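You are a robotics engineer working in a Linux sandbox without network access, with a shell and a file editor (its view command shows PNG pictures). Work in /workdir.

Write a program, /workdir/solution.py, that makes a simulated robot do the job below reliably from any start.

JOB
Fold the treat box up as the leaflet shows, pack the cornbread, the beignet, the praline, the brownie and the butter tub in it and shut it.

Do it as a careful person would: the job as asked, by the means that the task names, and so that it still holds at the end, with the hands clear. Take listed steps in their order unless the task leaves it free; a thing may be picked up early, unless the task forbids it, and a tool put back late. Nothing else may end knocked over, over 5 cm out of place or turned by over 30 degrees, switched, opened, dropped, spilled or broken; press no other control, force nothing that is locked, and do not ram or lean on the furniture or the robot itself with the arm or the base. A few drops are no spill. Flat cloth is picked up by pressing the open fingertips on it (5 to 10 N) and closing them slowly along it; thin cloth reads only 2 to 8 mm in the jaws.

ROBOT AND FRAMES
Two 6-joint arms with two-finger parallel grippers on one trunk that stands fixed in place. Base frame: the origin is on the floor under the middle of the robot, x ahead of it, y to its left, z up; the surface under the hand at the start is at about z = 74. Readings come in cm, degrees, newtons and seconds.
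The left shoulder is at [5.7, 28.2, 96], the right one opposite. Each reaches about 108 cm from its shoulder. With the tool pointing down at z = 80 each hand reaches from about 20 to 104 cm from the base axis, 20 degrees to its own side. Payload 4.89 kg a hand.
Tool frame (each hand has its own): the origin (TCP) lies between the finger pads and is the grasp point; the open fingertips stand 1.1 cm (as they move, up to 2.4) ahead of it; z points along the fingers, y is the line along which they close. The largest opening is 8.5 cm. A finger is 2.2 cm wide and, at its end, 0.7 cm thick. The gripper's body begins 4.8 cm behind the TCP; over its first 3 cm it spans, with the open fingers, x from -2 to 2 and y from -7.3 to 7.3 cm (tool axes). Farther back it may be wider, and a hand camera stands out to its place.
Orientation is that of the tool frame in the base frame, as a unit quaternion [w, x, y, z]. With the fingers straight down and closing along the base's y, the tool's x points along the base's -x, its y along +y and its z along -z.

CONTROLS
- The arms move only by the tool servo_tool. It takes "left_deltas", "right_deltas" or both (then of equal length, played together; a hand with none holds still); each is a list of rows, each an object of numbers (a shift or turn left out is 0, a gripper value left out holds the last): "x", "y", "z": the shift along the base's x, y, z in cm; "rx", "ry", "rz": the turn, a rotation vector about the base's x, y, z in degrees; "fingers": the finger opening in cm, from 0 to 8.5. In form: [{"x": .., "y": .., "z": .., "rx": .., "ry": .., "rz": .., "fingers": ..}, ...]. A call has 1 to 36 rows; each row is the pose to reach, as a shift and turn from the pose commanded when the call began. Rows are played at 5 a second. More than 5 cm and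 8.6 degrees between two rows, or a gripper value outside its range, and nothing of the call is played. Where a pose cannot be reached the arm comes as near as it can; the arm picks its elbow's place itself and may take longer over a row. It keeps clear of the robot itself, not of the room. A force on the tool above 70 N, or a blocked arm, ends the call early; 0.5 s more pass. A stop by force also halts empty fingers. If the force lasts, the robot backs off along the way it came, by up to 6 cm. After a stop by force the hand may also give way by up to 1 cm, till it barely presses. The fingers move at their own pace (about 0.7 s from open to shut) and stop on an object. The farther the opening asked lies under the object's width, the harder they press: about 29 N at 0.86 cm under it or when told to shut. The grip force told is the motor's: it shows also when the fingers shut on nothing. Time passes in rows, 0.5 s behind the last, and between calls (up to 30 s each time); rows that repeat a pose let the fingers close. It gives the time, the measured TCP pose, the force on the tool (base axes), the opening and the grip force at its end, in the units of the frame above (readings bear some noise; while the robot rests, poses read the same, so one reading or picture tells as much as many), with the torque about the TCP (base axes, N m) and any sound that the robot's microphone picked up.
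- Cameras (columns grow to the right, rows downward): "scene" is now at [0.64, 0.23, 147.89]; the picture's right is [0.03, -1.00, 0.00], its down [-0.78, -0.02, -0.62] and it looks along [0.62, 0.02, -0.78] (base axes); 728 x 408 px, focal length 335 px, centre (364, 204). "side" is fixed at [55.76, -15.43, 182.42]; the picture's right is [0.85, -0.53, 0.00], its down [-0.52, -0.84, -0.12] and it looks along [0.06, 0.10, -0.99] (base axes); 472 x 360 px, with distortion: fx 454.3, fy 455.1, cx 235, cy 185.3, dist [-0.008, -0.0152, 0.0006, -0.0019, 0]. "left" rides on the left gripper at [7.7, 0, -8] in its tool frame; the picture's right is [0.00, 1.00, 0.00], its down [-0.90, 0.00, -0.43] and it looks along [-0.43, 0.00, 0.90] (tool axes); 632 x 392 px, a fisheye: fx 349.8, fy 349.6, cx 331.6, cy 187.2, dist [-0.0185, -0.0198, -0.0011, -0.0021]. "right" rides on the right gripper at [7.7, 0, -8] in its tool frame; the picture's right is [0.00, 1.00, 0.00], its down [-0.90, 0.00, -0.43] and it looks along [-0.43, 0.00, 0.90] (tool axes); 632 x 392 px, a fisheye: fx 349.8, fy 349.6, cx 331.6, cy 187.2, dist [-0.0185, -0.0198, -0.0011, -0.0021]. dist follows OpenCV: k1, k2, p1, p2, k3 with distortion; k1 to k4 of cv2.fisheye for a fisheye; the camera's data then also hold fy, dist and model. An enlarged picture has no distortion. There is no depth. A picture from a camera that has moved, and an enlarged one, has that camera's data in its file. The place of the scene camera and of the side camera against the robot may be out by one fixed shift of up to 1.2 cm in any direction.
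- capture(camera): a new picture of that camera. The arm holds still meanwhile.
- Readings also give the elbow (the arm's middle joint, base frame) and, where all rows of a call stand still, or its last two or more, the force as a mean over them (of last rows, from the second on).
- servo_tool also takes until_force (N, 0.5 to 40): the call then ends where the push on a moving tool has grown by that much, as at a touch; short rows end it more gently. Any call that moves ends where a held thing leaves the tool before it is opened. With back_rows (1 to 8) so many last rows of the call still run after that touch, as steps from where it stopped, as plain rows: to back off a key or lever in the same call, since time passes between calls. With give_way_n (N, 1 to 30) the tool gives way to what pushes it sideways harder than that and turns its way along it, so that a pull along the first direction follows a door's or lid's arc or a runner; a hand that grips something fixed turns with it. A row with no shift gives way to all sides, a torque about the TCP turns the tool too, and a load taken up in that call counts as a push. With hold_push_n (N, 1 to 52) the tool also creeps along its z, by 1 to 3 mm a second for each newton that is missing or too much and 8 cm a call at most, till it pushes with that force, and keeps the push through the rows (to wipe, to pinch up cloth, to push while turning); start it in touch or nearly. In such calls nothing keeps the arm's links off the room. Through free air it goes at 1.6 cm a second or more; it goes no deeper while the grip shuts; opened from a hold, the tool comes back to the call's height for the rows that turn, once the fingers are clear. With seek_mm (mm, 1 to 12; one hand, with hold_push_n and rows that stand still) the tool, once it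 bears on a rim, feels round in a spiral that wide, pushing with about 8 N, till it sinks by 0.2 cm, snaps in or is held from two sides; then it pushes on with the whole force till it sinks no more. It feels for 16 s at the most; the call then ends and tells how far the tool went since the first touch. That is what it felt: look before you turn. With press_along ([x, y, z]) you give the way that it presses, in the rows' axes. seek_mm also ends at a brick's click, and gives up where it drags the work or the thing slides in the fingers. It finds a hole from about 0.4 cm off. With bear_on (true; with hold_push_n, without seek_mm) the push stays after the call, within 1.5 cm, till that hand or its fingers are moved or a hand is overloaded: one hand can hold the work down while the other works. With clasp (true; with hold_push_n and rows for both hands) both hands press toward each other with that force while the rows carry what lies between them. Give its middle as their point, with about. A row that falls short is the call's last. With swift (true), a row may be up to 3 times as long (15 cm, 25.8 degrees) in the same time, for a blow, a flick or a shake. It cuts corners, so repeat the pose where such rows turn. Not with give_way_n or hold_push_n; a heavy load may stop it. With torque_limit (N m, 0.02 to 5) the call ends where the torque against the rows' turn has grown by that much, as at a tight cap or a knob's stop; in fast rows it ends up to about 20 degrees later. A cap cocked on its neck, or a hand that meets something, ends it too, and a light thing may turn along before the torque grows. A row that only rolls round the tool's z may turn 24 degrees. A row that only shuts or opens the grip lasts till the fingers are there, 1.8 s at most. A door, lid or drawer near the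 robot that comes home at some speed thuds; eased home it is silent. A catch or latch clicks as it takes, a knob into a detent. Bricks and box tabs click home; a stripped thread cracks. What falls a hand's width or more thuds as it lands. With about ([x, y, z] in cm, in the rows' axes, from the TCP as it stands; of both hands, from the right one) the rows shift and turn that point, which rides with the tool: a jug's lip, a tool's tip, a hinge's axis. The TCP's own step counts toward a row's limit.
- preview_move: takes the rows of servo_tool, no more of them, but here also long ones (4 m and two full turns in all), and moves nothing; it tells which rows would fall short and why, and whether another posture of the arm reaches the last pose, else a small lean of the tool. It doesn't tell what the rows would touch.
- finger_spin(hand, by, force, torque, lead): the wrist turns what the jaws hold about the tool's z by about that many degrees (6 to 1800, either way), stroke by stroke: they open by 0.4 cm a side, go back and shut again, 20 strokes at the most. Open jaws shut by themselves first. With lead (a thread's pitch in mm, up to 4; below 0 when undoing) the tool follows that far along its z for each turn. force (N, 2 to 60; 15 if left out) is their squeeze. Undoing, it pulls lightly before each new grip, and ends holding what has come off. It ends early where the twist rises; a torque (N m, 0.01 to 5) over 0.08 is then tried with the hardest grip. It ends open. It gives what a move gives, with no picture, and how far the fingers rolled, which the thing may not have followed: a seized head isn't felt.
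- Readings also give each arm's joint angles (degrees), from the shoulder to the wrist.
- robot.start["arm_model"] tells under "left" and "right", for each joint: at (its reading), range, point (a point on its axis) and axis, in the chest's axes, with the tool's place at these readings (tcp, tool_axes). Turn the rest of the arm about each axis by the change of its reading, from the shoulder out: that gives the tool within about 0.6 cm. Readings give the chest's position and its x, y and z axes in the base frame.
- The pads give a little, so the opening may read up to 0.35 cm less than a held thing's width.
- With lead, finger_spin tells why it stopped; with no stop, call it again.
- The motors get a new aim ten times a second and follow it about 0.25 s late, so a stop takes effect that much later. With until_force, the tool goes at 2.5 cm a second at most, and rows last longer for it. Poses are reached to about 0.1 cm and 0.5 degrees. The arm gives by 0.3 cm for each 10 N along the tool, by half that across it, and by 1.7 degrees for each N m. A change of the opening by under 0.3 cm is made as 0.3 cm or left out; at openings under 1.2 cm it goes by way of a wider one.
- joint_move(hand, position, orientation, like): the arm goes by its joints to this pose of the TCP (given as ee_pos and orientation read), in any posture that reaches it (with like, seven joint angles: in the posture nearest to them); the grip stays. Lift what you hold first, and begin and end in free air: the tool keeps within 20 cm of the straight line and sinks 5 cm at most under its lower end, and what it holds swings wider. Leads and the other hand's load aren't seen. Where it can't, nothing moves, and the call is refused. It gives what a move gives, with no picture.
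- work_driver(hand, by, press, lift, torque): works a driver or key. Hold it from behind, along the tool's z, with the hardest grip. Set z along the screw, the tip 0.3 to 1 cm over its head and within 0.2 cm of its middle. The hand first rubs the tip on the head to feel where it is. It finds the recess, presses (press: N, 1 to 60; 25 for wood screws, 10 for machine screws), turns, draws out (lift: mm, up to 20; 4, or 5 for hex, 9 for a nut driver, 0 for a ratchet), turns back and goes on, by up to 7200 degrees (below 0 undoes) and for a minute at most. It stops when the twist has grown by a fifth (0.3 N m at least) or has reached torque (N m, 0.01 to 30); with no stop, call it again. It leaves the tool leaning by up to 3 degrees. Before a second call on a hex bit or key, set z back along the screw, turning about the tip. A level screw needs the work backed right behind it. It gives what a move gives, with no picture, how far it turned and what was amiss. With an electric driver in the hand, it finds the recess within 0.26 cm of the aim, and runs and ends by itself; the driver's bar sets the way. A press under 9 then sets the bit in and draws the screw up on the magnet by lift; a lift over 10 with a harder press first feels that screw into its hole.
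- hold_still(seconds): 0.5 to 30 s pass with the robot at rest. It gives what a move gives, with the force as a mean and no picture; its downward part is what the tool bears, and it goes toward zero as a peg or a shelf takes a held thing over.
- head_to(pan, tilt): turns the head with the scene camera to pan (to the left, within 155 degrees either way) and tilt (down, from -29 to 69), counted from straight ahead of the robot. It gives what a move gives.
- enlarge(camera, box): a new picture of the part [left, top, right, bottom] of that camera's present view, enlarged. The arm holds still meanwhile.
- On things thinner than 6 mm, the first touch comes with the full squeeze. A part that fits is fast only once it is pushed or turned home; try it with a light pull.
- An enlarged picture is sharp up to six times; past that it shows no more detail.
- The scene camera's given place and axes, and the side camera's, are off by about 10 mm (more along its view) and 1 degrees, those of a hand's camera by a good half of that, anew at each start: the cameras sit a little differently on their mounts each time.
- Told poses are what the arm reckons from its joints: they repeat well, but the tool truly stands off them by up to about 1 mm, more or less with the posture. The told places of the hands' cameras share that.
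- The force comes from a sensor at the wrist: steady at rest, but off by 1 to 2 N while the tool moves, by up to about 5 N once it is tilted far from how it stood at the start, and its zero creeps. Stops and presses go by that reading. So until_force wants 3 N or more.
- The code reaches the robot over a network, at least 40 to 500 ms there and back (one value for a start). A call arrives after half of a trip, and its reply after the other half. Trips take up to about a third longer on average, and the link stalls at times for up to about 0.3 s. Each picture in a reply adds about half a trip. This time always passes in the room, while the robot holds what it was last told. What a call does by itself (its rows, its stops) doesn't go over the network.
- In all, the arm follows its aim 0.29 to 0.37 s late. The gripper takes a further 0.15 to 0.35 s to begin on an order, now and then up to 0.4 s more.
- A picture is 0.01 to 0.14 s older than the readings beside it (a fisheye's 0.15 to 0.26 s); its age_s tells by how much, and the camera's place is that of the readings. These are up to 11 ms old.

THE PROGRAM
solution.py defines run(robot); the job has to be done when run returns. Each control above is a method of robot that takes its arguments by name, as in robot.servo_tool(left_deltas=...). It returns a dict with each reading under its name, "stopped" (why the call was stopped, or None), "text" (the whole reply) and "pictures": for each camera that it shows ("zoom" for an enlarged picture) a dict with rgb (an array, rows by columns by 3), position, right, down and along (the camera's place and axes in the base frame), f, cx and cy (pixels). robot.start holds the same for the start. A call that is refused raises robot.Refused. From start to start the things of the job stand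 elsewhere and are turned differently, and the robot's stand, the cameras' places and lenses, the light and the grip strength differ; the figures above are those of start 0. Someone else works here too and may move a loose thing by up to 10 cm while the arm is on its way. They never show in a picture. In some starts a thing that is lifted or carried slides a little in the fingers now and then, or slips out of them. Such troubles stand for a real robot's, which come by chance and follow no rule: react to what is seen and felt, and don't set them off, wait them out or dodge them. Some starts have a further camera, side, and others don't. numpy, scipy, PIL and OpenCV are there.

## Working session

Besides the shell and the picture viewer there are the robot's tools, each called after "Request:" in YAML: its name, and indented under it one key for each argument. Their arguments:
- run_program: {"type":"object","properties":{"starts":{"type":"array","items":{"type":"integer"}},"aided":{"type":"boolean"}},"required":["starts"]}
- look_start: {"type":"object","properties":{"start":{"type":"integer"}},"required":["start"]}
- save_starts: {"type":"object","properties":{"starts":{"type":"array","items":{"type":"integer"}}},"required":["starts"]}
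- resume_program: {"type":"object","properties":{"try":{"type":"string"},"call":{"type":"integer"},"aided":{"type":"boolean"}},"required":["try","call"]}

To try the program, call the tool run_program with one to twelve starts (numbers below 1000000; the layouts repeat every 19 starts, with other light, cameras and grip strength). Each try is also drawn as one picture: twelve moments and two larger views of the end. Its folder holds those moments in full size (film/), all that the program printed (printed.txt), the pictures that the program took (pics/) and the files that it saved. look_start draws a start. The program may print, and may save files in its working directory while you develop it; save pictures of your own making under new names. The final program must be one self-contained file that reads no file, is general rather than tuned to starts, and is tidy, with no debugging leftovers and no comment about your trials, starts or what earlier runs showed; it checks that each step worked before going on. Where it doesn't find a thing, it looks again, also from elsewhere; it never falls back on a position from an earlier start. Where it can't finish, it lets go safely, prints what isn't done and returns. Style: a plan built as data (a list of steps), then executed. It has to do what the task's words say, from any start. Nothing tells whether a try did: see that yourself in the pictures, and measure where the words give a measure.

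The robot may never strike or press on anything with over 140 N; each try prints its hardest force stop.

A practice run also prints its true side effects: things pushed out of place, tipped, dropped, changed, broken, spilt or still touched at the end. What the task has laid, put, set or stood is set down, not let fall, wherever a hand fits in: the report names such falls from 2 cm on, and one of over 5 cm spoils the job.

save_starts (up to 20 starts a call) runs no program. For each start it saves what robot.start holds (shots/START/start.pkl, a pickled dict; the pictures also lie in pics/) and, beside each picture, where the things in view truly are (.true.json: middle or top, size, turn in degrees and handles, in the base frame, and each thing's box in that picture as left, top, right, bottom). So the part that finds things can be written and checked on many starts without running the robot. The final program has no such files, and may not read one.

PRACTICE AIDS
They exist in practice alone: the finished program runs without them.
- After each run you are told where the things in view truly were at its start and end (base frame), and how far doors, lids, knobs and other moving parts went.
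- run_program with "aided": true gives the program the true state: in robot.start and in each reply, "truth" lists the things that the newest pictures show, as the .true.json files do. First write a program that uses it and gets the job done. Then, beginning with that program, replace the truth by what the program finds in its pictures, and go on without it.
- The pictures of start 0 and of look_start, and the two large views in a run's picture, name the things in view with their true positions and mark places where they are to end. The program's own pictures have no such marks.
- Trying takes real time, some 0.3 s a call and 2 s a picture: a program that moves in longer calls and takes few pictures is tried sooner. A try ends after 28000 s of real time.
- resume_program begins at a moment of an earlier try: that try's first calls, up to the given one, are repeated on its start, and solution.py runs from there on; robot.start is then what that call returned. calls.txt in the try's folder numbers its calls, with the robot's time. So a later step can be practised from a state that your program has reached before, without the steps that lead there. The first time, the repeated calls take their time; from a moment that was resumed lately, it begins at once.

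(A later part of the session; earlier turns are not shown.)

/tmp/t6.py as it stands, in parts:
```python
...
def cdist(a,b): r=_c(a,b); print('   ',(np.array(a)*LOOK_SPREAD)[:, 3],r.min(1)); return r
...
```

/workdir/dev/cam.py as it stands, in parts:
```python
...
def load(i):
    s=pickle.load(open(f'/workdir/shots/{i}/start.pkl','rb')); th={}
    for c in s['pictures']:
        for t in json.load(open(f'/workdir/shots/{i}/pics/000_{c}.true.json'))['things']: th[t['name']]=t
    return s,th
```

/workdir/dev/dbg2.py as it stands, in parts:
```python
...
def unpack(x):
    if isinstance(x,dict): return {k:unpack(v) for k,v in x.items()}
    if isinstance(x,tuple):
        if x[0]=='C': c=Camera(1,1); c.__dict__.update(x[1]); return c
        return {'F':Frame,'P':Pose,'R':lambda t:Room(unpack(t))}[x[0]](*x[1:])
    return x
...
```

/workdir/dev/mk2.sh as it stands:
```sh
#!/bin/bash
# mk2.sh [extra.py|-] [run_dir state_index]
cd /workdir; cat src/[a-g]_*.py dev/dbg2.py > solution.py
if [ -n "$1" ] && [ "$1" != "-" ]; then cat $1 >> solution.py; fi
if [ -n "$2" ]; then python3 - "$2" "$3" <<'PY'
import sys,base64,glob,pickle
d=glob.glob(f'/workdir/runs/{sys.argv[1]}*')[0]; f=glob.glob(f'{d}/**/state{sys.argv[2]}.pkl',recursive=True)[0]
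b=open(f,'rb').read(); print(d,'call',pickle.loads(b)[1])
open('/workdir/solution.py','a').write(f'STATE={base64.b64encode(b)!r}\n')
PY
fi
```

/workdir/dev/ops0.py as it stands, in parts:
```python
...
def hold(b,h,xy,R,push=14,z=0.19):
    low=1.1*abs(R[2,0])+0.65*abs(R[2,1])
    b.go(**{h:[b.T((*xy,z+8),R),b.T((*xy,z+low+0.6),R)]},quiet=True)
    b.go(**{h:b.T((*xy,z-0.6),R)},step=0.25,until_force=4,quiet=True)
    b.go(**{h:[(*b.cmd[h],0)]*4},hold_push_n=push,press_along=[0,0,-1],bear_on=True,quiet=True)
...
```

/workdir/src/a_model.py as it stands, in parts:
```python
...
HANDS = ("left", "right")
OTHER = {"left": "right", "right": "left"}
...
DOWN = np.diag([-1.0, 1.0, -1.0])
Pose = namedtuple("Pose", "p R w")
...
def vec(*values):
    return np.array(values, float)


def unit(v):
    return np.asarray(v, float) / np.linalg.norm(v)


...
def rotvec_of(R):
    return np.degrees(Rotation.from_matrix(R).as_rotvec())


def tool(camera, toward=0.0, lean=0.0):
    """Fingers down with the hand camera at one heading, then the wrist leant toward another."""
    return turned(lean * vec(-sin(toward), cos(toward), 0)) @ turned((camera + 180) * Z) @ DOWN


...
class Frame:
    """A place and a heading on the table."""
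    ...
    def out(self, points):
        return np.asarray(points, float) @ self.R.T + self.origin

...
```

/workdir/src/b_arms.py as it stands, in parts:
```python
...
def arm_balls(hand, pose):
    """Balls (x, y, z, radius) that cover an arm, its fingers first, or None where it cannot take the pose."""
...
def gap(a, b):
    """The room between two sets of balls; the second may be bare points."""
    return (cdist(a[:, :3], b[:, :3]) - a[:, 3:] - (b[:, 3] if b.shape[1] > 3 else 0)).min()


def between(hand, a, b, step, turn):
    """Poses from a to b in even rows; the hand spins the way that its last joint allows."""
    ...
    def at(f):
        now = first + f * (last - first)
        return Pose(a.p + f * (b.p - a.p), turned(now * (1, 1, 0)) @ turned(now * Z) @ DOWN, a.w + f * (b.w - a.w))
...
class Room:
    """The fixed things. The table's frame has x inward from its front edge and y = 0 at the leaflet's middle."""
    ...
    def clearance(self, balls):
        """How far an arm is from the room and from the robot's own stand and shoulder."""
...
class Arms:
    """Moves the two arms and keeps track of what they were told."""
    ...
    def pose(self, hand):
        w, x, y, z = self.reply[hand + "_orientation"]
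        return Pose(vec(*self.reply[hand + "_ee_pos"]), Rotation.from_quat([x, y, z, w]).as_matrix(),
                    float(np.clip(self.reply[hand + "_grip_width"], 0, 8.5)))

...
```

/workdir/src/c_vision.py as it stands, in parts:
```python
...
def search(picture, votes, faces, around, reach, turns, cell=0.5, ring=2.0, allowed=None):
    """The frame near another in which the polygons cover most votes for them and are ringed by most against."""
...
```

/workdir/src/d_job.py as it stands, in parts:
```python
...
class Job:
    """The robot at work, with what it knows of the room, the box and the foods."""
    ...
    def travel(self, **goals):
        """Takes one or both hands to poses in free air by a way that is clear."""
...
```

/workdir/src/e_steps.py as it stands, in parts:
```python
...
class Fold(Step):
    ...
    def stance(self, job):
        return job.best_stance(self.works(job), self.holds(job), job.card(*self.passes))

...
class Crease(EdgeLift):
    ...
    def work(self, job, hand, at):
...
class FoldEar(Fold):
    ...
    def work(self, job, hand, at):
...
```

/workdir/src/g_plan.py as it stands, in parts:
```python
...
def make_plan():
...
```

Request:
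run_program:
  starts: [5,3,14]
  aided: true

```text
start 5: the program ran to its end; ended at 945 s after 500 calls; force stops 0; side effects: none; picture: runs/048_start5/film.png
truly, at the start (base frame, cm): treat box middle [68.9, -23.1, 74.1], turned 178.0 degrees; cornbread middle [57.0, 21.4, 75.9], turned -86.0 degrees; treat box inside top [68.9, -23.2, 74.2], turned 178.0 degrees; beignet middle [57.0, 5.4, 76.0], turned -87.0 degrees; praline middle [65.2, 17.3, 75.7], turned -70.0 degrees; brownie middle [57.0, 13.4, 75.8], turned -96.0 degrees; butter tub middle [65.2, 9.3, 75.9], turned -90.0 degrees; treat box right side middle [57.6, -22.6, 74.1], turned to -0.0 degrees (shut 90.0, open 0.0); treat box right front ear middle [58.0, -12.5, 74.1], turned to -0.0 degrees (shut 90.0, open 0.0); treat box right back ear middle [57.2, -32.7, 74.1], turned to 0.0 degrees (shut 90.0, open 0.0); treat box front wall middle [69.3, -12.9, 74.1], turned to -0.0 degrees (shut 90.0, open 0.0); box leaflet middle [81.9, 20.5, 87.3], turned -90.0 degrees; treat box wall top middle [69.4, -10.0, 74.1], turned to -0.0 degrees (shut 90.0, open 0.0); treat box inner wall middle [69.5, -7.1, 74.1], turned to -0.0 degrees (shut 90.0, open 0.0); treat box back wall middle [68.5, -33.3, 74.1], turned to -0.0 degrees (shut 90.0, open 0.0); teal cutting board middle [61.0, 13.4, 74.4], turned -90.0 degrees
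truly, at the end (base frame, cm): treat box middle [65.4, -11.1, 74.1], turned 180.0 degrees; cornbread middle [68.5, -15.7, 75.3], turned -93.0 degrees; treat box inside top [65.4, -11.3, 74.2], turned 180.0 degrees; beignet middle [62.0, -15.6, 75.4], turned -88.0 degrees; praline middle [60.9, -9.4, 75.1], turned -90.0 degrees; brownie middle [70.3, -9.5, 75.2], turned -91.0 degrees; butter tub middle [65.6, -9.5, 75.3], turned -106.0 degrees; treat box wall top middle [65.5, -3.9, 79.5], turned to 88.7 degrees (shut 90.0, open 0.0); treat box lid middle [65.4, -11.7, 79.4], turned to 92.7 degrees (shut 90.0, open 0.0); treat box left front ear middle [71.1, -4.0, 76.7], turned to 89.6 degrees (shut 90.0, open 0.0); treat box lid flap middle [65.5, -4.5, 77.1], turned to 87.2 degrees (shut 90.0, open 0.0); treat box inner wall middle [65.5, -4.2, 76.9], turned to 90.6 degrees (shut 90.0, open 0.0); treat box front wall middle [65.5, -3.7, 76.8], turned to 89.5 degrees (shut 90.0, open 0.0); treat box left back ear middle [71.0, -18.4, 76.7], turned to 89.6 degrees (shut 90.0, open 0.0); treat box left lid wing middle [73.3, -11.4, 77.4], turned to 99.6 degrees (shut 90.0, open 0.0); treat box back wall middle [65.3, -18.7, 76.8], turned to 87.8 degrees (shut 90.0, open 0.0)
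truly, parts that move: treat box right side turns from 90 (shut) to 0 (open) degrees: -0 at the start, -0 to 157.7 on the way, 90.8 at the end; treat box right front ear turns from 90 (shut) to 0 (open) degrees: -0 at the start, -59.6 to 155.8 on the way, 89.6 at the end; treat box right back ear turns from 90 (shut) to 0 (open) degrees: 0 at the start, -59.5 to 155.4 on the way, 89.5 at the end; treat box front wall turns from 90 (shut) to 0 (open) degrees: -0 at the start, -0.1 to 90.5 on the way, 89.5 at the end; treat box wall top turns from 90 (shut) to 0 (open) degrees: -0 at the start, -0 to 102.8 on the way, 88.7 at the end; treat box inner wall turns from 90 (shut) to 0 (open) degrees: -0 at the start, -0 to 94.8 on the way, 90.6 at the end; treat box back wall turns from 90 (shut) to 0 (open) degrees: -0 at the start, -0.1 to 90.5 on the way, 87.8 at the end; treat box left lid wing turns from 90 (shut) to 0 (open) degrees: 0 at the start, 0 to 169.4 on the way, 99.6 at the end
4]-0.5 m0.91/727 fs92 ffe88/89
8 fold up the front wall #156 t324
  the card's edge slips off the fingers
   ! 203 ['stopped in row 3 (right hand): the held thing left the tool; the commanded pose is now the']
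   saw [-0.03 -0.18]-0.1 m0.91/703 fw20/16 wt4/19 iw18/8
   saw [-0.11 -0.19]-0.1 m0.91/705 fw40/39 wt14/20 iw12/8
9 roll the inner wall over the ears #222 t427
   ! 231 ['stopped in row 5 (left hand): the held thing left the tool; the commanded pose is now the ']
   ! 236 ['stopped in row 3 (left hand): the held thing left the tool; the commanded pose is now the ']
   saw [-0.03 -0.18]-0.2 m0.85/854 fw88/90 wt73/88 iw94/92
10 press the tabs home #246 t473
   ! 250 ['heard: click, click']
   saw [-0.03 -0.11]-0.2 m0.84/863 wt73/88
11 slide the tray up to the cutting b #256 t491
   goal [ 17.   -31.27] 0
   saw [-0.07 -0.11]-0.4 m0.87/905 wt73/88
12 fold up the far wing #267 t512
   saw [-0.05 -0.05]+0.1 m0.87/888 wt73/88 fw101/100
13 fold up the near wing #289 t556
   ! 309 ['stopped in row 3 (left hand): the held thing left the tool; the commanded pose is now the ']
   saw [-0.07 -0.13]+0.3 m0.85/926 wt73/88 nw99
14 fold up the flap #314 t599
   ! 332 ['stopped in row 3 (left hand): the held thing left the tool; the commanded pose is now the ']
   saw [-0.02 -0.12]+0.3 m0.85/936 wt73/88 flap62
15 lift the lid off the table #337 t641
   saw [-0.04 -0.01]+0.3 m0.86/897 wt72/89 bw4 lid12/14
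   saw [-0.1  -0.11]+0.3 m0.86/897 wt72/89 bw5 lid13/14
16 fold up the back wall #367 t699
   saw [-0.17 -0.06]+0.3 m0.77/916 wt72/89 bw42 lid24/23 flap43/61
17 pack the cornbread #382 t733
   hover [ 0.15 -0.05]-0.1 left score1.1 turn90 lean0 open6.4
   grip 4.35 reads 4.49 4.0N
   put [0.12 0.1  1.3 ] tilt 0 age 0
18 pack the beignet #400 t764
   hover [ 0.07 -0.04]-2.8 left score0.9 turn90 lean0 open6.5
   grip 4.23 reads 4.32 4.5N
   put [-0.38  0.22  1.4 ] tilt 0 age 0
19 pack the praline #423 t800
   hover [-0.11 -0.07]-2.0 left score1.1 turn0 lean0 open6.1
   grip 4.05 reads 4.12 4.8N
   put [0.1  0.06 1.1 ] tilt 0 age 0
20 pack the brownie #438 t826
   hover [0.2  0.03]-0.4 left score1.1 turn180 lean0 open6.0
   grip 3.84 reads 3.80 2.1N
   put [-0.    0.07  1.2 ] tilt 0 age 0
21 pack the butter tub #457 t860
   hover [ 0.09 -0.01]+0.6 right score1.0 turn15 lean0 open6.3
   grip 4.25 reads 4.49 5.7N
   put [0.05 0.11 1.3 ] tilt 0 age 0
22 shut the lid #472 t889
   saw [-0.16 -0.08]-0.6 m0.80/962 wt72/89 bw87/88 lid91/93 flap88/87 fw92/100 nw80
ALL DONE t943

start 3: the program ran to its end; ended at 702 s after 287 calls; force stops 0; side effects: none; picture: runs/048_start3/film.png
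truly, at the start (base frame, cm): treat box middle [39.3, -21.7, 74.1], turned 175.0 degrees; cornbread middle [27.9, 25.5, 75.9], turned -90.0 degrees; treat box inside top [39.3, -21.8, 74.2], turned 175.0 degrees; beignet middle [26.6, 9.5, 76.0], turned -91.0 degrees; praline middle [35.7, 20.9, 75.7], turned -74.0 degrees; brownie middle [27.3, 17.5, 75.8], turned -100.0 degrees; butter tub middle [35.1, 12.9, 75.9], turned -94.0 degrees; box leaflet middle [51.9, 20.5, 87.3], turned -90.0 degrees; door lever middle [67.2, 66.1, 102.1], turned to -0.0 degrees (shut 0.0, open 40.0); treat box left side middle [50.6, -22.8, 74.1], turned to -0.0 degrees (shut 90.0, open 0.0); treat box left front ear middle [51.5, -12.7, 74.1], turned to -0.0 degrees (shut 90.0, open 0.0); treat box left back ear middle [49.6, -32.9, 74.1], turned to 0.0 degrees (shut 90.0, open 0.0); teal cutting board middle [31.3, 17.2, 74.4], turned -94.0 degrees; treat box front wall middle [40.3, -11.6, 74.1], turned to -0.0 degrees (shut 90.0, open 0.0); treat box wall top middle [40.6, -8.7, 74.1], turned to -0.0 degrees (shut 90.0, open 0.0); treat box left lid wing middle [47.7, -42.9, 74.1], turned to 0.0 degrees (shut 90.0, open 0.0)
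truly, at the end (base frame, cm): treat box middle [34.8, -19.3, 74.1], turned 170.0 degrees; cornbread middle [27.9, 25.5, 75.9], turned -90.0 degrees; treat box inside top [34.8, -19.4, 74.2], turned 170.0 degrees; beignet middle [26.6, 9.5, 76.0], turned -91.0 degrees; praline middle [35.7, 20.9, 75.7], turned -74.0 degrees; brownie middle [27.3, 17.5, 75.8], turned -100.0 degrees; butter tub middle [35.1, 12.9, 75.9], turned -94.0 degrees; treat box wall top middle [36.1, -12.1, 79.6], turned to 73.8 degrees (shut 90.0, open 0.0); treat box inner wall middle [36.1, -12.5, 77.0], turned to 104.3 degrees (shut 90.0, open 0.0); treat box left front ear middle [41.7, -13.2, 76.8], turned to 89.6 degrees (shut 90.0, open 0.0); treat box front wall middle [36.2, -11.9, 76.8], turned to 89.6 degrees (shut 90.0, open 0.0); treat box left side middle [43.3, -20.8, 76.8], turned to 89.6 degrees (shut 90.0, open 0.0); treat box right front ear middle [30.5, -11.1, 76.8], turned to 89.6 degrees (shut 90.0, open 0.0); treat box left back ear middle [39.2, -27.4, 76.8], turned to 90.6 degrees (shut 90.0, open 0.0); treat box right back ear middle [27.9, -24.7, 76.8], turned to 102.2 degrees (shut 90.0, open 0.0); treat box back wall middle [33.0, -29.3, 74.1], turned to 0.0 degrees (shut 90.0, open 0.0)
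truly, parts that move: door lever turns from 0 (shut) to 40 (open) degrees: -0 at the start, -0 to -0 on the way, -0 at the end; treat box left side turns from 90 (shut) to 0 (open) degrees: -0 at the start, -0 to 157.4 on the way, 89.6 at the end; treat box left front ear turns from 90 (shut) to 0 (open) degrees: -0 at the start, -58.5 to 154.2 on the way, 89.6 at the end; treat box left back ear turns from 90 (shut) to 0 (open) degrees: 0 at the start, -58.5 to 154 on the way, 90.6 at the end; treat box front wall turns from 90 (shut) to 0 (open) degrees: -0 at the start, -0.1 to 90.5 on the way, 89.6 at the end; treat box wall top turns from 90 (shut) to 0 (open) degrees: -0 at the start, -0 to 102.7 on the way, 73.8 at the end; treat box left lid wing turns from 90 (shut) to 0 (open) degrees: 0 at the start, 0 to 0.1 on the way, 0.1 at the end; treat box lid turns from 90 (shut) to 0 (open) degrees: 0 at the start, -0.1 to 0.6 on the way, 0 at the end
fold up the far side #36 t83
   saw [ 0.05 -0.01]-0.3 m1.00/976 fs92/92 ffe-29/-30 fbe-29/-30
3 fold up the near side #58 t133
   saw [0.04 0.07]+0.1 m1.00/946 ns90/91 nfe-26 nbe-26/-26
4 fold in the near back ear #83 t190
   ! 92 ['left hand out of reach, approached as far as the arm can: row 3 (row 3: the arm would meet the other arm; shor']
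  a move ended early (out of reach)
   ! 93 ['left hand out of reach, approached as far as the arm can: row 5 (row 5: the arm would meet the other arm; shor']
  the hands could not back off: a move ended early (out of reach)
   ! 94 ['right hand out of reach, approached as far as the arm can: row 3 (row 3: the arm would meet the other arm; sho']
  a move ended early (out of reach)
   ! 95 ['left hand out of reach, approached as far as the arm can: row 4 (row 4: the arm would meet the other arm; shor']
  the hands could not back off: a move ended early (out of reach)
   ! 103 ['left hand out of reach, approached as far as the arm can: row 36 (row 36: the arm would meet the other arm; sh']
  a move ended early (out of reach)
   ! 104 ['left hand out of reach, approached as far as the arm can: row 1 (row 1: the arm would meet the other arm; shor']
  the hands could not back off: a move ended early (out of reach)
   saw [-0.03 -0.05]+0.2 m0.99/1024 ns83/82 nbe-26/84
   saw [ 0.   -0.03]+0.3 m1.00/1016 ns92/92 nbe88/103
5 fold in the far back ear #129 t326
   saw [-0.06 -0.07]+0.3 m1.00/935 fs91/91 fbe88/91 nbe88/103
6 fold in the near front ear #148 t376
   saw [-0.04 -0.05]+0.1 m0.99/865 ns90 nfe88/92 nbe88/103
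7 fold in the far front ear #166 t425
   saw [-0.05 -0.08]+0.2 m0.99/812 fs91/92 ffe88/91 nbe88/103
8 fold up the front wall #185 t478
   stance 0.4 left cam90 lean13@-90 hold [ 0. -4.] cam-30 lean12@-30
   saw [-0.04 -0.13]-0.6 m0.99/818 fw44/42 wt14/14 iw4/8 nbe88/103
9 roll the inner wall over the ears #212 t539
   ! 221 ['stopped in row 5 (left hand): the held thing left the tool; the commanded pose is now the ']
   ! 224 ['stopped in row 3 (left hand): the held thing left the tool; the commanded pose is now the ']
   saw [-0.02 -0.12]-0.3 m0.99/731 fw89/90 wt96/73 iw91/106 nbe93/103
10 press the tabs home #236 t594
   saw [-0.01 -0.14]-0.3 m1.00/731 wt96/73 iw90/106 nbe93/102
   saw [-0.04 -0.15]-0.5 m1.00/728 wt96/73 iw91/105 nbe93/102
   ! 268 ['stopped in row 4 (left hand): the held thing left the tool; the commanded pose is now the ']
   saw [ 0.   -0.08]-0.5 m1.00/738 wt96/74 iw90/104 nbe94/102
GAVE UP

start 14: the program ran to its end; ended at 112 s after 58 calls; force stops 0; side effects: none; picture: runs/048_start14/film.png
truly, at the start (base frame, cm): treat box middle [40.4, -17.8, 74.1], turned 151.0 degrees; cornbread middle [32.8, 25.8, 75.9], turned -88.0 degrees; treat box inside top [40.3, -17.9, 74.2], turned 151.0 degrees; beignet middle [32.3, 9.8, 76.0], turned -89.0 degrees; praline middle [40.9, 21.5, 75.7], turned -72.0 degrees; brownie middle [32.5, 17.8, 75.8], turned -98.0 degrees; butter tub middle [40.6, 13.6, 75.9], turned -92.0 degrees; box leaflet middle [56.9, 25.5, 87.3], turned -90.0 degrees; treat box left front ear middle [55.2, -14.4, 74.1], turned to -0.0 degrees (shut 90.0, open 0.0); treat box wall top middle [46.8, -6.3, 74.1], turned to -0.0 degrees (shut 90.0, open 0.0); treat box front wall middle [45.4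, -8.9, 74.1], turned to -0.0 degrees (shut 90.0, open 0.0); treat box inner wall middle [48.2, -3.8, 74.1], turned to -0.0 degrees (shut 90.0, open 0.0); treat box left side middle [50.3, -23.3, 74.1], turned to -0.0 degrees (shut 90.0, open 0.0); door lever middle [72.2, 71.1, 102.1], turned to -0.0 degrees (shut 0.0, open 40.0); treat box right front ear middle [35.5, -3.4, 74.1], turned to -0.0 degrees (shut 90.0, open 0.0); treat box left back ear middle [45.3, -32.1, 74.1], turned to 0.0 degrees (shut 90.0, open 0.0)
truly, at the end (base frame, cm): treat box middle [41.9, -18.0, 74.1], turned 156.0 degrees; cornbread middle [32.8, 25.8, 75.9], turned -88.0 degrees; treat box inside top [41.9, -18.1, 74.2], turned 156.0 degrees; beignet middle [32.3, 9.8, 76.0], turned -89.0 degrees; praline middle [40.9, 21.5, 75.7], turned -72.0 degrees; brownie middle [32.5, 17.8, 75.8], turned -98.0 degrees; butter tub middle [40.6, 13.6, 75.9], turned -92.0 degrees; treat box front wall middle [46.0, -8.6, 74.1], turned to 0.0 degrees (shut 90.0, open 0.0); treat box wall top middle [47.2, -6.0, 74.1], turned to 0.0 degrees (shut 90.0, open 0.0); treat box inner wall middle [48.4, -3.3, 74.1], turned to 0.0 degrees (shut 90.0, open 0.0); treat box right front ear middle [35.7, -4.1, 74.1], turned to 0.0 degrees (shut 90.0, open 0.0); treat box left back ear middle [48.2, -31.7, 74.1], turned to 0.2 degrees (shut 90.0, open 0.0); treat box left front ear middle [56.3, -13.2, 74.1], turned to 0.0 degrees (shut 90.0, open 0.0); treat box right side middle [31.6, -13.4, 74.1], turned to 0.0 degrees (shut 90.0, open 0.0); treat box left side middle [52.3, -22.5, 74.1], turned to 0.1 degrees (shut 90.0, open 0.0); treat box back wall middle [37.9, -27.3, 74.1], turned to 0.0 degrees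 (shut 90.0, open 0.0)
truly, parts that move: treat box left front ear turns from 90 (shut) to 0 (open) degrees: -0 at the start, -0 to -0 on the way, 0 at the end; treat box wall top turns from 90 (shut) to 0 (open) degrees: -0 at the start, -0 to -0 on the way, 0 at the end; treat box front wall turns from 90 (shut) to 0 (open) degrees: -0 at the start, -0 to -0 on the way, 0 at the end; treat box inner wall turns from 90 (shut) to 0 (open) degrees: -0 at the start, -0 to -0 on the way, 0 at the end; treat box left side turns from 90 (shut) to 0 (open) degrees: -0 at the start, -0 to 0.1 on the way, 0.1 at the end; door lever turns from 0 (shut) to 40 (open) degrees: -0 at the start, -0 to -0 on the way, -0 at the end; treat box right front ear turns from 90 (shut) to 0 (open) degrees: -0 at the start, -0 to -0 on the way, 0 at the end; treat box left back ear turns from 90 (shut) to 0 (open) degrees: 0 at the start, 0 to 0.2 on the way, 0.2 at the end
0 find the table, the cutting board  #0 t0
   survey [-0.1  -0.08]-0.3 m0.99 box [ 16.2  -43.05] -29 board [ 0.31 -0.38]+1.3
1 slide the blank to where both hand #25 t43
   goal [ 17.   -42.43] 0
   saw [-0.11 -0.07]-0.4 m1.00/869
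   saw [-0.06 -0.04]+0.4 m1.00/874
   saw [-0.08 -0.04]+0.3 m0.99/867
GAVE UP
```

View /workdir/runs/048_start5/film.png

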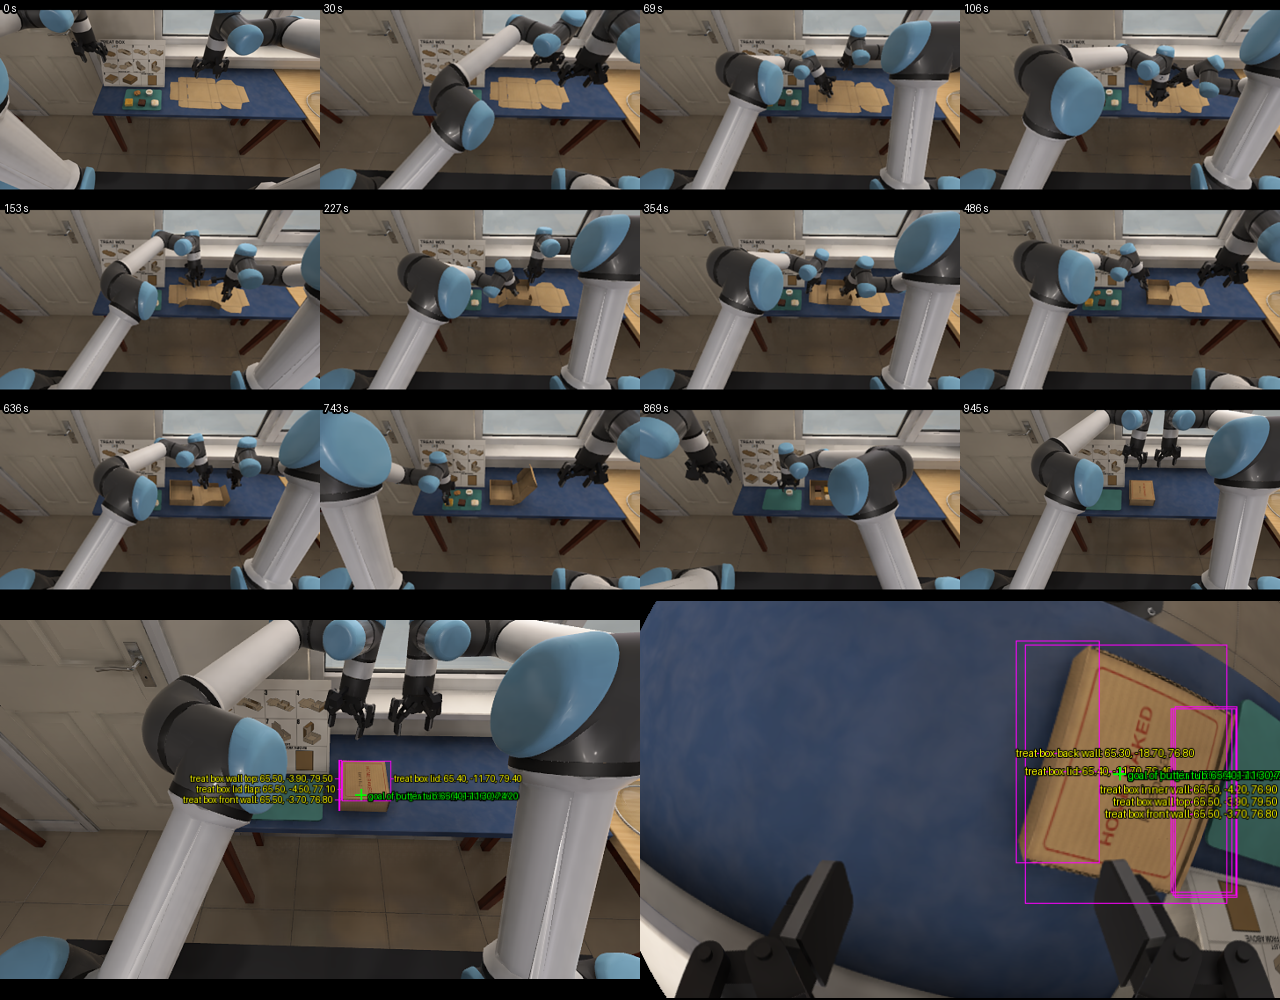

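```bash
cd /workdir; head -22 runs/048_start5/printed.txt | cut -c1-150; head -8 runs/048_start3/printed.txt | cut -c1-150; sed -n 25,50p runs/048_start14/calls.txt | tr '\n' ';'; ls runs/048_start3 | tr '\n' ' '
```

```text
0 find the table, the cutting board  #0 t0
   survey [-0.06 -0.06]-0.4 m0.99 box [ 20.63 -43.21] -2 board [ 0.54 -0.19]-0.5
1 slide the blank to where both hand #25 t36
   goal [ 17.   -41.77] 0
   saw [-0.08 -0.03]-0.6 m0.83/801
2 fold up the far side #35 t58
   saw [-0.01 -0.07]-0.1 m0.85/875 fs93/92 ffe-32/-32 fbe-32/-32
3 fold up the near side #57 t100
   ! 77 ['stopped in row 3 (right hand): the held thing left the tool; the commanded pose is now the']
   saw [-0.04 -0.02]-0.5 m0.91/935 ns92 nfe-30/-30 nbe-29
4 fold in the near back ear #82 t148
   saw [-0.08 -0.08]-0.6 m0.90/929 ns91 nbe88/92
5 fold in the far back ear #100 t191
   confirm m0.69/821 [-0.08 -0.08]-0.6
   saw [-0.08 -0.07]-0.6 m0.90/878 fs92 fbe92/90
6 fold in the near front ear #119 t236
   saw [-0.01 -0.08]-0.5 m0.90/818 ns91 nfe88/92
7 fold in the far front ear #137 t278
   saw [-0.1  -0.14]-0.5 m0.91/727 fs92 ffe88/89
8 fold up the front wall #156 t324
  the card's edge slips off the fingers
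   ! 203 ['stopped in row 3 (right hand): the held thing left the tool; the commanded pose is now the']
0 find the table, the cutting board  #0 t0
   survey [ 0.07 -0.04]-0.4 m1.00 box [ 19.78 -41.9 ] -6 board [ 0.43 -0.26]-0.4
1 slide the blank to where both hand #25 t46
   goal [ 15.5 -40.7] -10
   ! 31 ['stopped in row 3 (left hand): the held thing left the tool; the commanded pose is now the ']
   saw [0.04 0.  ]+0.2 m1.00/868
2 fold up the far side #36 t83
   saw [ 0.05 -0.01]-0.3 m1.00/976 fs92/92 ffe-29/-30 fbe-29/-30
25 43.0 s capture;26 51.8 s servo_tool;27 55.3 s servo_tool;28 57.3 s servo_tool;29 58.8 s servo_tool;30 62.5 s servo_tool;31 64.2 s servo_tool;32 67.2 s servo_tool;33 68.5 s hold_still;34 68.7 s capture;35 69.0 s capture;36 71.9 s servo_tool;37 75.4 s servo_tool;38 77.4 s servo_tool;39 78.9 s servo_tool;40 82.2 s servo_tool;41 83.9 s servo_tool;42 86.9 s servo_tool;43 88.1 s hold_still;44 88.3 s capture;45 88.6 s capture;46 91.6 s servo_tool;47 95.1 s servo_tool;48 97.1 s servo_tool;49 98.6 s servo_tool;50 101.9 s servo_tool;calls.txt film film.png pics printed.txt solution.py state0.pkl state1.pkl state10.pkl state2.pkl state3.pkl state4.pkl state5.pkl state6.pkl state7.pkl state8.pkl state9.pkl 
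```

```bash
cd /workdir; cat > dev/st.py <<'E'
"load a saved job state offline"
import glob,os,sys
_d=os.getcwd(); exec(''.join(open(f).read() for f in sorted(glob.glob('/workdir/src/[a-g]_*.py')))+open('/workdir/dev/dbg2.py').read())
class R0: start={f'{h}_{k}':v for h in HANDS for k,v in(('orientation',[0,0,1,0]),('ee_pos',[50,0,100]),('grip_width',8))}
def state(run,i):
    first,n,d,told,c=pickle.load(open(glob.glob(f'/workdir/runs/{run}/state{i}.pkl')[0],'rb')); job=Job(R0); job.__dict__.update(unpack(d)); job.arms.told=unpack(told); return job,make_plan()[i]
E
python3 - <<'E'
exec(open('/workdir/dev/st.py').read()); VERB[0]=1
job,step=state('048_start3',4); s=step.stance(job); hb=arm_balls(OTHER[s.hand],s.hold.poses[1])
for a in range(-10,165,10):
    b=arm_balls(s.hand,s.work.at(a)); D=cdist(b[:,:3],hb[:,:3])-b[:,3:]-hb[:,3]; i,j=np.unravel_index(D.argmin(),D.shape); print(a,D.min().round(1),i,j,end=' | ')
E
grep -o "left hand out of reach.*" -r runs/048_start3/printed.txt | head -2; cat dev/kin.py | head -50
```

```text
   stance 2.0 left cam80 lean12@80 hold [0. 2.] cam-0 lean25@0
-10 3.9 36 40 | 0 3.9 36 40 | 10 4.0 36 40 | 20 4.0 36 40 | 30 4.0 36 40 | 40 4.0 36 40 | 50 3.9 36 40 | 60 3.9 36 40 | 70 3.8 36 40 | 80 3.7 36 40 | 90 3.6 36 40 | 100 3.5 36 40 | 110 3.3 36 40 | 120 3.2 36 40 | 130 3.1 36 40 | 140 2.9 36 40 | 150 2.8 36 40 | 160 2.7 36 40 | left hand out of reach, approached as far as the arm can: row 3 (row 3: the arm would meet the other arm; shor']
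left hand out of reach, approached as far as the arm can: row 5 (row 5: the arm would meet the other arm; shor']
MIRROR=np.diag([1.,-1.,1.])
def arm(hand,p,R):
    """Joint angles and link points of the arm with its TCP at (p,R); None if out of reach."""
    M=MIRROR if hand=="left" else np.eye(3)
    p=M@p; zt=M@R[:,2]; xt=M@R[:,0]; b=np.array([6.,-42.,96.])
    W=p-24.21*zt; v=W-b; r=np.hypot(v[0],v[1])
    if r<=13.5: return None
    q1=np.arctan2(v[1],v[0])-np.arcsin(13.4/r)
    e=np.array([np.cos(q1),np.sin(q1),0]); n=np.array([-e[1],e[0],0])
    al=np.arcsin(np.clip(-zt@n,-1,1)); u=-(zt+np.sin(al)*n)/np.cos(al)
    ph=np.arctan2(u@e,u[2]); d=np.cos(ph)*e-np.sin(ph)*Z
    P5=W-10*d; a,h=(P5-b)@e,(P5-b)[2]
    c=(a*a+h*h-42.5**2-39.2**2)/(2*42.5*39.2)
    if abs(c)>1: return None
    q3=np.arccos(c); q2=np.arctan2(a,h)-np.arctan2(39.2*np.sin(q3),42.5+39.2*c)
    q6=np.arctan2(np.cross(-d,xt)@zt,-d@xt)
    E=b+0.7*n+42.5*(np.sin(q2)*e+np.cos(q2)*Z)
    q=np.degrees([q1,q2,q3,q2+q3-ph,al+np.pi/2,q6])
    return q,[M@k for k in (b+13.8*n,E+13.1*n,E,P5-12.7*n,P5,W)]
def capsules(hand,p,R,w=0):
    s=arm(hand,p,R)
    if s is None: return None
    S,E2,E,P4,P5,W=s[1]; zt=R[:,2]; xt=R[:,0]; yt=R[:,1]; n=unit(P5-P4); d=unit(W-P5)
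    k=4.2+w*0.25
    return [(S,E2,5.5),(E2,E,5.8),(E,P4,4.2),(P4-2*n,P5,4.2),(P5-d,W+d,4.2),(W-2*zt,p-9*zt,4.2),
            (p-4.5*zt-k*yt,p-4.5*zt+k*yt,2.2),(p-9*zt-6.5*xt,p-9*zt+8*xt,2.4),(p-3*zt,p+1.5*zt,1.3+w/2)]
def balls(caps):
    P=[];r=[]
    for a,b,rad in caps:
        n=int(np.linalg.norm(b-a)/2.5)+2
        P.append(np.linspace(a,b,n)); r+= [rad]*n
    return np.vstack(P),np.array(r)
def gap(A,B):
    return (np.linalg.norm(A[0][:,None]-B[0][None],axis=2)-A[1][:,None]-B[1][None]).min()
def leaflet_gap(A,centre,yaw):
    L=(A[0]-[centre[0],centre[1],74])@rot(Z,yaw+90)
    a=np.array([-9.6,0]); b=np.array([7.0,26.5]); q=L[:,[0,2]]
    t=np.clip((q-a)@(b-a)/((b-a)@(b-a)),0,1); d=np.linalg.norm(q-a-t[:,None]*(b-a),axis=1)
    behind=(q[:,1]<26.5)&((q-a)@[26.5,-16.6]>0); d[behind]=0
    return (np.hypot(d,np.maximum(np.abs(L[:,1])-21,0))-A[1]).min()
def lean(az,deg,spin=0):
    "tool whose wrist leans toward azimuth az by deg; spin about vertical first"
    return rot([-np.sin(np.radians(az)),np.cos(np.radians(az)),0],deg)@rot(Z,spin)@DOWN
```

```bash
cd /workdir; cat > dev/p1.py <<'E'
def run(robot):
    A=Arms(robot); rng=np.random.default_rng(int(abs(robot.start['left_ee_pos'][0])*100)); out=[]
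    room=Room(Frame((200,0,74),0))
    while len(out)<260:
        c=vec(rng.uniform(33,62),rng.uniform(-22,0),0); P={}
        for h,s in (("left",1),("right",-1)):
            P[h]=Pose(c+vec(rng.uniform(-10,10),s*rng.uniform(2,24),rng.uniform(80,90)),tool(rng.uniform(40,320),rng.uniform(0,360),rng.uniform(0,38)),rng.choice([0,2.4,5,8.5]))
        B={h:arm_balls(h,P[h]) for h in HANDS}
        if any(room.clearance(b)<3 for b in B.values()) or not 6<gap(*B.values())<9: continue
        a,b=B.values(); D=cdist(a[:,:3],b[:,:3])-a[:,3:]-b[:,3]; i,j=np.unravel_index(D.argmin(),D.shape); u=unit(b[j,:3]-a[i,:3])
        rows={}
        for h,s in (("left",1),("right",-1)):
            far=P[h]._replace(p=P[h].p+vec(0,s*18,8)); at,_=between(h,A.told[h],far,4,4)
            rows[h]=[at(f) for f in (.25,.5,.75,1)]+[P[h]._replace(p=P[h].p+s*u*k*.25) for k in range(26)]
        kw={h+"_deltas":[dict(zip(("x","y","z","rx","ry","rz","fingers"),map(float,np.r_[p.p-A.told[h].p,rotvec_of(p.R@A.told[h].R.T),p.w]))) for p in rows[h]] for h in HANDS}
        try: r=robot.preview_move(**kw)
        except robot.Refused as e: print(e); out.append(None); continue
        if len(out)<2: print(r["text"][:700])
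        out.append(({h:[tuple(p) for p in rows[h]] for h in HANDS},r["text"]))
    pickle.dump(out,open("meet.pkl","wb"))
E
dev/mk2.sh dev/p1.py
```

```text
(no output)
```

Request:
run_program:
  starts: [5]
  aided: true

```text
start 5: the program ran to its end; ended at 14 s after 260 calls; force stops 0; side effects: none; picture: runs/049_start5/film.png
truly, at the start (base frame, cm): treat box middle [68.9, -23.1, 74.1], turned 178.0 degrees; cornbread middle [57.0, 21.4, 75.9], turned -86.0 degrees; treat box inside top [68.9, -23.2, 74.2], turned 178.0 degrees; beignet middle [57.0, 5.4, 76.0], turned -87.0 degrees; praline middle [65.2, 17.3, 75.7], turned -70.0 degrees; brownie middle [57.0, 13.4, 75.8], turned -96.0 degrees; butter tub middle [65.2, 9.3, 75.9], turned -90.0 degrees; treat box right side middle [57.6, -22.6, 74.1], turned to -0.0 degrees (shut 90.0, open 0.0); treat box right front ear middle [58.0, -12.5, 74.1], turned to -0.0 degrees (shut 90.0, open 0.0); treat box right back ear middle [57.2, -32.7, 74.1], turned to 0.0 degrees (shut 90.0, open 0.0); treat box front wall middle [69.3, -12.9, 74.1], turned to -0.0 degrees (shut 90.0, open 0.0); box leaflet middle [81.9, 20.5, 87.3], turned -90.0 degrees; treat box wall top middle [69.4, -10.0, 74.1], turned to -0.0 degrees (shut 90.0, open 0.0); treat box inner wall middle [69.5, -7.1, 74.1], turned to -0.0 degrees (shut 90.0, open 0.0); treat box back wall middle [68.5, -33.3, 74.1], turned to -0.0 degrees (shut 90.0, open 0.0); teal cutting board middle [61.0, 13.4, 74.4], turned -90.0 degrees
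truly, at the end (base frame, cm): treat box middle [68.9, -23.1, 74.1], turned 178.0 degrees; cornbread middle [57.0, 21.4, 75.9], turned -86.0 degrees; treat box inside top [68.9, -23.2, 74.2], turned 178.0 degrees; beignet middle [57.0, 5.4, 76.0], turned -87.0 degrees; praline middle [65.2, 17.3, 75.7], turned -70.0 degrees; brownie middle [57.0, 13.4, 75.8], turned -96.0 degrees; butter tub middle [65.2, 9.3, 75.9], turned -90.0 degrees; treat box right side middle [57.6, -22.6, 74.1], turned to -0.0 degrees (shut 90.0, open 0.0); treat box right front ear middle [58.0, -12.5, 74.1], turned to -0.0 degrees (shut 90.0, open 0.0); treat box right back ear middle [57.2, -32.7, 74.1], turned to 0.0 degrees (shut 90.0, open 0.0); treat box front wall middle [69.3, -12.9, 74.1], turned to -0.0 degrees (shut 90.0, open 0.0); box leaflet middle [81.9, 20.5, 87.3], turned -90.0 degrees; treat box wall top middle [69.4, -10.0, 74.1], turned to -0.0 degrees (shut 90.0, open 0.0); treat box inner wall middle [69.5, -7.1, 74.1], turned to -0.0 degrees (shut 90.0, open 0.0); treat box back wall middle [68.5, -33.3, 74.1], turned to -0.0 degrees (shut 90.0, open 0.0); teal cutting board middle [61.0, 13.4, 74.4], turned -90.0 degrees
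truly, parts that move: treat box right side turns from 90 (shut) to 0 (open) degrees: -0 at the start, -0 to -0 on the way, -0 at the end; treat box right front ear turns from 90 (shut) to 0 (open) degrees: -0 at the start, -0 to -0 on the way, -0 at the end; treat box right back ear turns from 90 (shut) to 0 (open) degrees: 0 at the start, 0 to 0 on the way, 0 at the end; treat box front wall turns from 90 (shut) to 0 (open) degrees: -0 at the start, -0 to -0 on the way, -0 at the end; treat box wall top turns from 90 (shut) to 0 (open) degrees: -0 at the start, -0 to -0 on the way, -0 at the end; treat box inner wall turns from 90 (shut) to 0 (open) degrees: -0 at the start, -0 to -0 on the way, -0 at the end; treat box back wall turns from 90 (shut) to 0 (open) degrees: -0 at the start, -0 to -0 on the way, -0 at the end
every row is in reach
every row is in reach
```

```bash
cd /workdir; python3 - <<'E'
import pickle,re,collections
D=pickle.load(open('runs/049_start5/meet.pkl','rb'))
print(collections.Counter(re.sub(r'[\d.]+','N',d[1])[:150] for d in D if d).most_common(8))
print([d[1] for d in D if d and 'meet' in d[1]][:2])
E
```

```text
[('every row is in reach', 253), ("left hand would fall short: row N, N, N, N, N, N, N, N, N, N, N, N, N, N, N, N, N, N, N, N, N, N, N, N, N, N, N (row N: the arm would meet the robot's", 2), ("right hand would fall short: row N, N, N, N, N, N, N, N, N, N, N, N, N, N, N, N, N, N, N, N, N, N, N, N, N, N (row N: the arm would meet the robot's b", 2), ("right hand would fall short: row N, N (row N: the arm would meet the robot's body; short by N cm and N degrees; another posture of the arm reaches the", 1), ("right hand would fall short: row N, N, N, N, N, N, N, N, N, N, N, N, N, N, N, N, N, N, N, N, N, N, N, N (row N: the arm would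 meet the robot's body; s", 1), ("right hand would fall short: row N, N, N, N, N, N, N, N, N, N, N, N, N, N, N, N, N, N, N, N, N, N, N, N, N, N, N (row N: the arm would meet the robot'", 1)]
["right hand would fall short: row 4, 5 (row 4: the arm would meet the robot's body; short by 2.2 cm and 1.0 degrees; another posture of the arm reaches the last pose)", "left hand would fall short: row 4, 5, 6, 7, 8, 9, 10, 11, 12, 13, 14, 15, 16, 17, 18, 19, 20, 21, 22, 23, 24, 25, 26, 27, 28, 29, 30 (row 4: the arm would meet the robot's body; short by 2.2 cm and 7.0 degrees; another posture of the arm reaches the last pose)"]
```

```bash
cd /workdir; cat > dev/p1.py <<'E'
def run(robot):
    job=Job(robot); A=job.arms; rng=np.random.default_rng(1); out=[]
    job.room=room=Room(Frame((49.9,20.5,74),0)); job.box=Frame((69,-23,74),0)
    def sample(h,c):
        s=1 if h=="left" else -1
        return Pose(c+vec(rng.uniform(-10,10),s*rng.uniform(2,24),rng.uniform(84,92)),tool(rng.uniform(40,320),rng.uniform(0,360),rng.uniform(0,38)),rng.choice([0,2.4,5,8.5]))
    for it in range(22):
        still=HANDS[it%2]; h=OTHER[still]; s=1 if h=="left" else -1
        c=vec(rng.uniform(35,58),rng.uniform(-22,0),0)
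        while 1:
            Q=sample(still,c); b=arm_balls(still,Q)
            if room.clearance(b)>4: break
        try: job.travel(**{still:Q,h:Pose(vec(40,55*s,108),DOWN,8.5)})
        except Trouble as e: print(e); continue
        n=0
        for _ in range(3000):
            P=sample(h,c); a=arm_balls(h,P)
            if room.clearance(a)<3 or not 7<gap(a,b)<9: continue
            D=cdist(a[:,:3],b[:,:3])-a[:,3:]-b[:,3]; i,j=np.unravel_index(D.argmin(),D.shape); u=unit(b[j,:3]-a[i,:3])
            at,_=between(h,A.told[h],P._replace(p=P.p+vec(0,s*14,3)),4,4)
            rows=[at(f) for f in (.25,.5,.75,1)]+[P._replace(p=P.p+u*k*.4) for k in range(32)]
            r=robot.preview_move(**{h+"_deltas":[dict(zip(("x","y","z","rx","ry","rz","fingers"),map(float,np.r_[p.p-A.told[h].p,rotvec_of(p.R@A.told[h].R.T),p.w]))) for p in rows]})
            out.append((h,[tuple(p) for p in rows],tuple(A.pose(still)),r["text"])); n+=1
            if n==16: break
    pickle.dump(out,open("meet.pkl","wb"))
E
dev/mk2.sh dev/p1.py
```

```text
(no output)
```

Request:
run_program:
  starts: [5]
  aided: true

```text
start 5: the program ran to its end; ended at 111 s after 374 calls; force stops 0; side effects: none; picture: runs/050_start5/film.png
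truly, at the start (base frame, cm): treat box middle [68.9, -23.1, 74.1], turned 178.0 degrees; cornbread middle [57.0, 21.4, 75.9], turned -86.0 degrees; treat box inside top [68.9, -23.2, 74.2], turned 178.0 degrees; beignet middle [57.0, 5.4, 76.0], turned -87.0 degrees; praline middle [65.2, 17.3, 75.7], turned -70.0 degrees; brownie middle [57.0, 13.4, 75.8], turned -96.0 degrees; butter tub middle [65.2, 9.3, 75.9], turned -90.0 degrees; treat box right side middle [57.6, -22.6, 74.1], turned to -0.0 degrees (shut 90.0, open 0.0); treat box right front ear middle [58.0, -12.5, 74.1], turned to -0.0 degrees (shut 90.0, open 0.0); treat box right back ear middle [57.2, -32.7, 74.1], turned to 0.0 degrees (shut 90.0, open 0.0); treat box front wall middle [69.3, -12.9, 74.1], turned to -0.0 degrees (shut 90.0, open 0.0); box leaflet middle [81.9, 20.5, 87.3], turned -90.0 degrees; treat box wall top middle [69.4, -10.0, 74.1], turned to -0.0 degrees (shut 90.0, open 0.0); treat box inner wall middle [69.5, -7.1, 74.1], turned to -0.0 degrees (shut 90.0, open 0.0); treat box back wall middle [68.5, -33.3, 74.1], turned to -0.0 degrees (shut 90.0, open 0.0); teal cutting board middle [61.0, 13.4, 74.4], turned -90.0 degrees
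truly, at the end (base frame, cm): treat box middle [68.9, -23.1, 74.1], turned 178.0 degrees; cornbread middle [57.0, 21.4, 75.9], turned -86.0 degrees; treat box inside top [68.9, -23.2, 74.2], turned 178.0 degrees; beignet middle [57.0, 5.4, 76.0], turned -87.0 degrees; praline middle [65.2, 17.3, 75.7], turned -70.0 degrees; brownie middle [57.0, 13.4, 75.8], turned -96.0 degrees; butter tub middle [65.2, 9.3, 75.9], turned -90.0 degrees; treat box right side middle [57.6, -22.6, 74.1], turned to -0.0 degrees (shut 90.0, open 0.0); treat box right front ear middle [58.0, -12.5, 74.1], turned to -0.0 degrees (shut 90.0, open 0.0); treat box right back ear middle [57.2, -32.7, 74.1], turned to 0.0 degrees (shut 90.0, open 0.0); treat box right lid wing middle [57.7, -43.0, 74.1], turned to 0.0 degrees (shut 90.0, open 0.0); treat box front wall middle [69.3, -12.9, 74.1], turned to -0.0 degrees (shut 90.0, open 0.0); treat box wall top middle [69.4, -10.0, 74.1], turned to -0.0 degrees (shut 90.0, open 0.0); treat box inner wall middle [69.5, -7.1, 74.1], turned to -0.0 degrees (shut 90.0, open 0.0); treat box back wall middle [68.5, -33.3, 74.1], turned to -0.0 degrees (shut 90.0, open 0.0); treat box lid middle [68.1, -43.0, 74.1], turned to 0.0 degrees (shut 90.0, open 0.0)
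truly, parts that move: treat box right side turns from 90 (shut) to 0 (open) degrees: -0 at the start, -0 to -0 on the way, -0 at the end; treat box right front ear turns from 90 (shut) to 0 (open) degrees: -0 at the start, -0 to -0 on the way, -0 at the end; treat box right back ear turns from 90 (shut) to 0 (open) degrees: 0 at the start, 0 to 0 on the way, 0 at the end; treat box front wall turns from 90 (shut) to 0 (open) degrees: -0 at the start, -0 to -0 on the way, -0 at the end; treat box wall top turns from 90 (shut) to 0 (open) degrees: -0 at the start, -0 to -0 on the way, -0 at the end; treat box inner wall turns from 90 (shut) to 0 (open) degrees: -0 at the start, -0 to -0 on the way, -0 at the end; treat box back wall turns from 90 (shut) to 0 (open) degrees: -0 at the start, -0 to -0 on the way, -0 at the end; treat box right lid wing turns from 90 (shut) to 0 (open) degrees: 0 at the start, 0 to 0 on the way, 0 at the end
```

```bash
cd /workdir; cat > /tmp/t7.py <<'E'
exec(open('/workdir/dev/st.py').read()); import collections
D=pickle.load(open('runs/050_start5/meet.pkl','rb'))
print(collections.Counter(re.sub(r'[\d.]+(, [\d.]+)*','N',d[3])[6:100] for d in D if d).most_common(6))
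def part(i): return "ffffffggwwbbcc"[i] if i<14 else ["up"]*8+["elb"]*3+["fore"]*12+["w1"]*4+["w2"]*4+["w3"]*4 and (["up"]*8+["elb"]*3+["fore"]*11+["P4"]+["w1"]*3+["P5"]*2+["w2"]*2+["W"]*2+["w3"]*3)[i-14]
S=[];G=collections.defaultdict(list)
for h,rows,Q,t in D:
    m=re.search(r'\(row (\d+): the arm would meet the other',t)
    if m and int(m.group(1))>5:
        k=int(m.group(1))-1; P=Pose(*rows[k]); P=P._replace(p=(P.p+rows[k-1][0])/2); a=arm_balls(h,P); b=arm_balls(OTHER[h],Pose(*Q))
        if a is None: continue
        E=cdist(a[:,:3],b[:,:3])-a[:,3:]-b[:,3]; i,j=np.unravel_index(E.argmin(),E.shape); G[tuple(sorted((part(i),part(j))))].append(E.min()); S.append((h,tuple(P),Q))
for k,v in sorted(G.items()): print(k,len(v),np.percentile(v,(0,50,100)).round(1),end=' | ')
pickle.dump(S,open('/workdir/dev/meet.pkl','wb')); print(len(S),len(D))
E
python3 /tmp/t7.py
```

```text
[('row is in reach', 205), ('hand would fall short: row N (row N: the arm would meet the other arm; short by N cm and N deg', 81), ('and would fall short: row N (row N: the arm would meet the other arm; short by N cm and N degr', 64), ("hand would fall short: row N (row N: the arm would meet the robot's body; short by N cm and N ", 2)]
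('P5', 'W') 15 [-0.7 -0.2  1.6] | ('P5', 'c') 1 [-0.3 -0.3 -0.3] | ('P5', 'w3') 1 [-0.5 -0.5 -0.5] | ('W', 'W') 32 [-0.1  0.5  2.1] | ('W', 'b') 1 [-0.5 -0.5 -0.5] | ('W', 'c') 12 [-1.6 -1.2 -0.6] | ('W', 'up') 1 [0.1 0.1 0.1] | ('W', 'w2') 15 [-0.3  0.1  1.6] | ('W', 'w3') 7 [-0.5  1.1  1.4] | ('b', 'b') 2 [-4.3 -4.  -3.6] | ('b', 'c') 11 [-3.3 -2.4  0.6] | ('b', 'w') 6 [-4.3 -2.5 -0.4] | ('b', 'w3') 2 [-1.1 -0.8 -0.4] | ('c', 'c') 2 [-2.6 -2.2 -1.7] | ('c', 'g') 3 [-4.4 -4.4 -3.6] | ('c', 'w') 7 [-3.8 -2.1  0.1] | ('c', 'w2') 2 [-1.3 -1.3 -1.2] | ('c', 'w3') 17 [-5.  -1.4 -0.7] | ('g', 'w3') 1 [-1. -1. -1.] | ('w', 'w') 4 [-3.7 -3.2 -2.2] | ('w', 'w3') 1 [0.1 0.1 0.1] | 143 352
```

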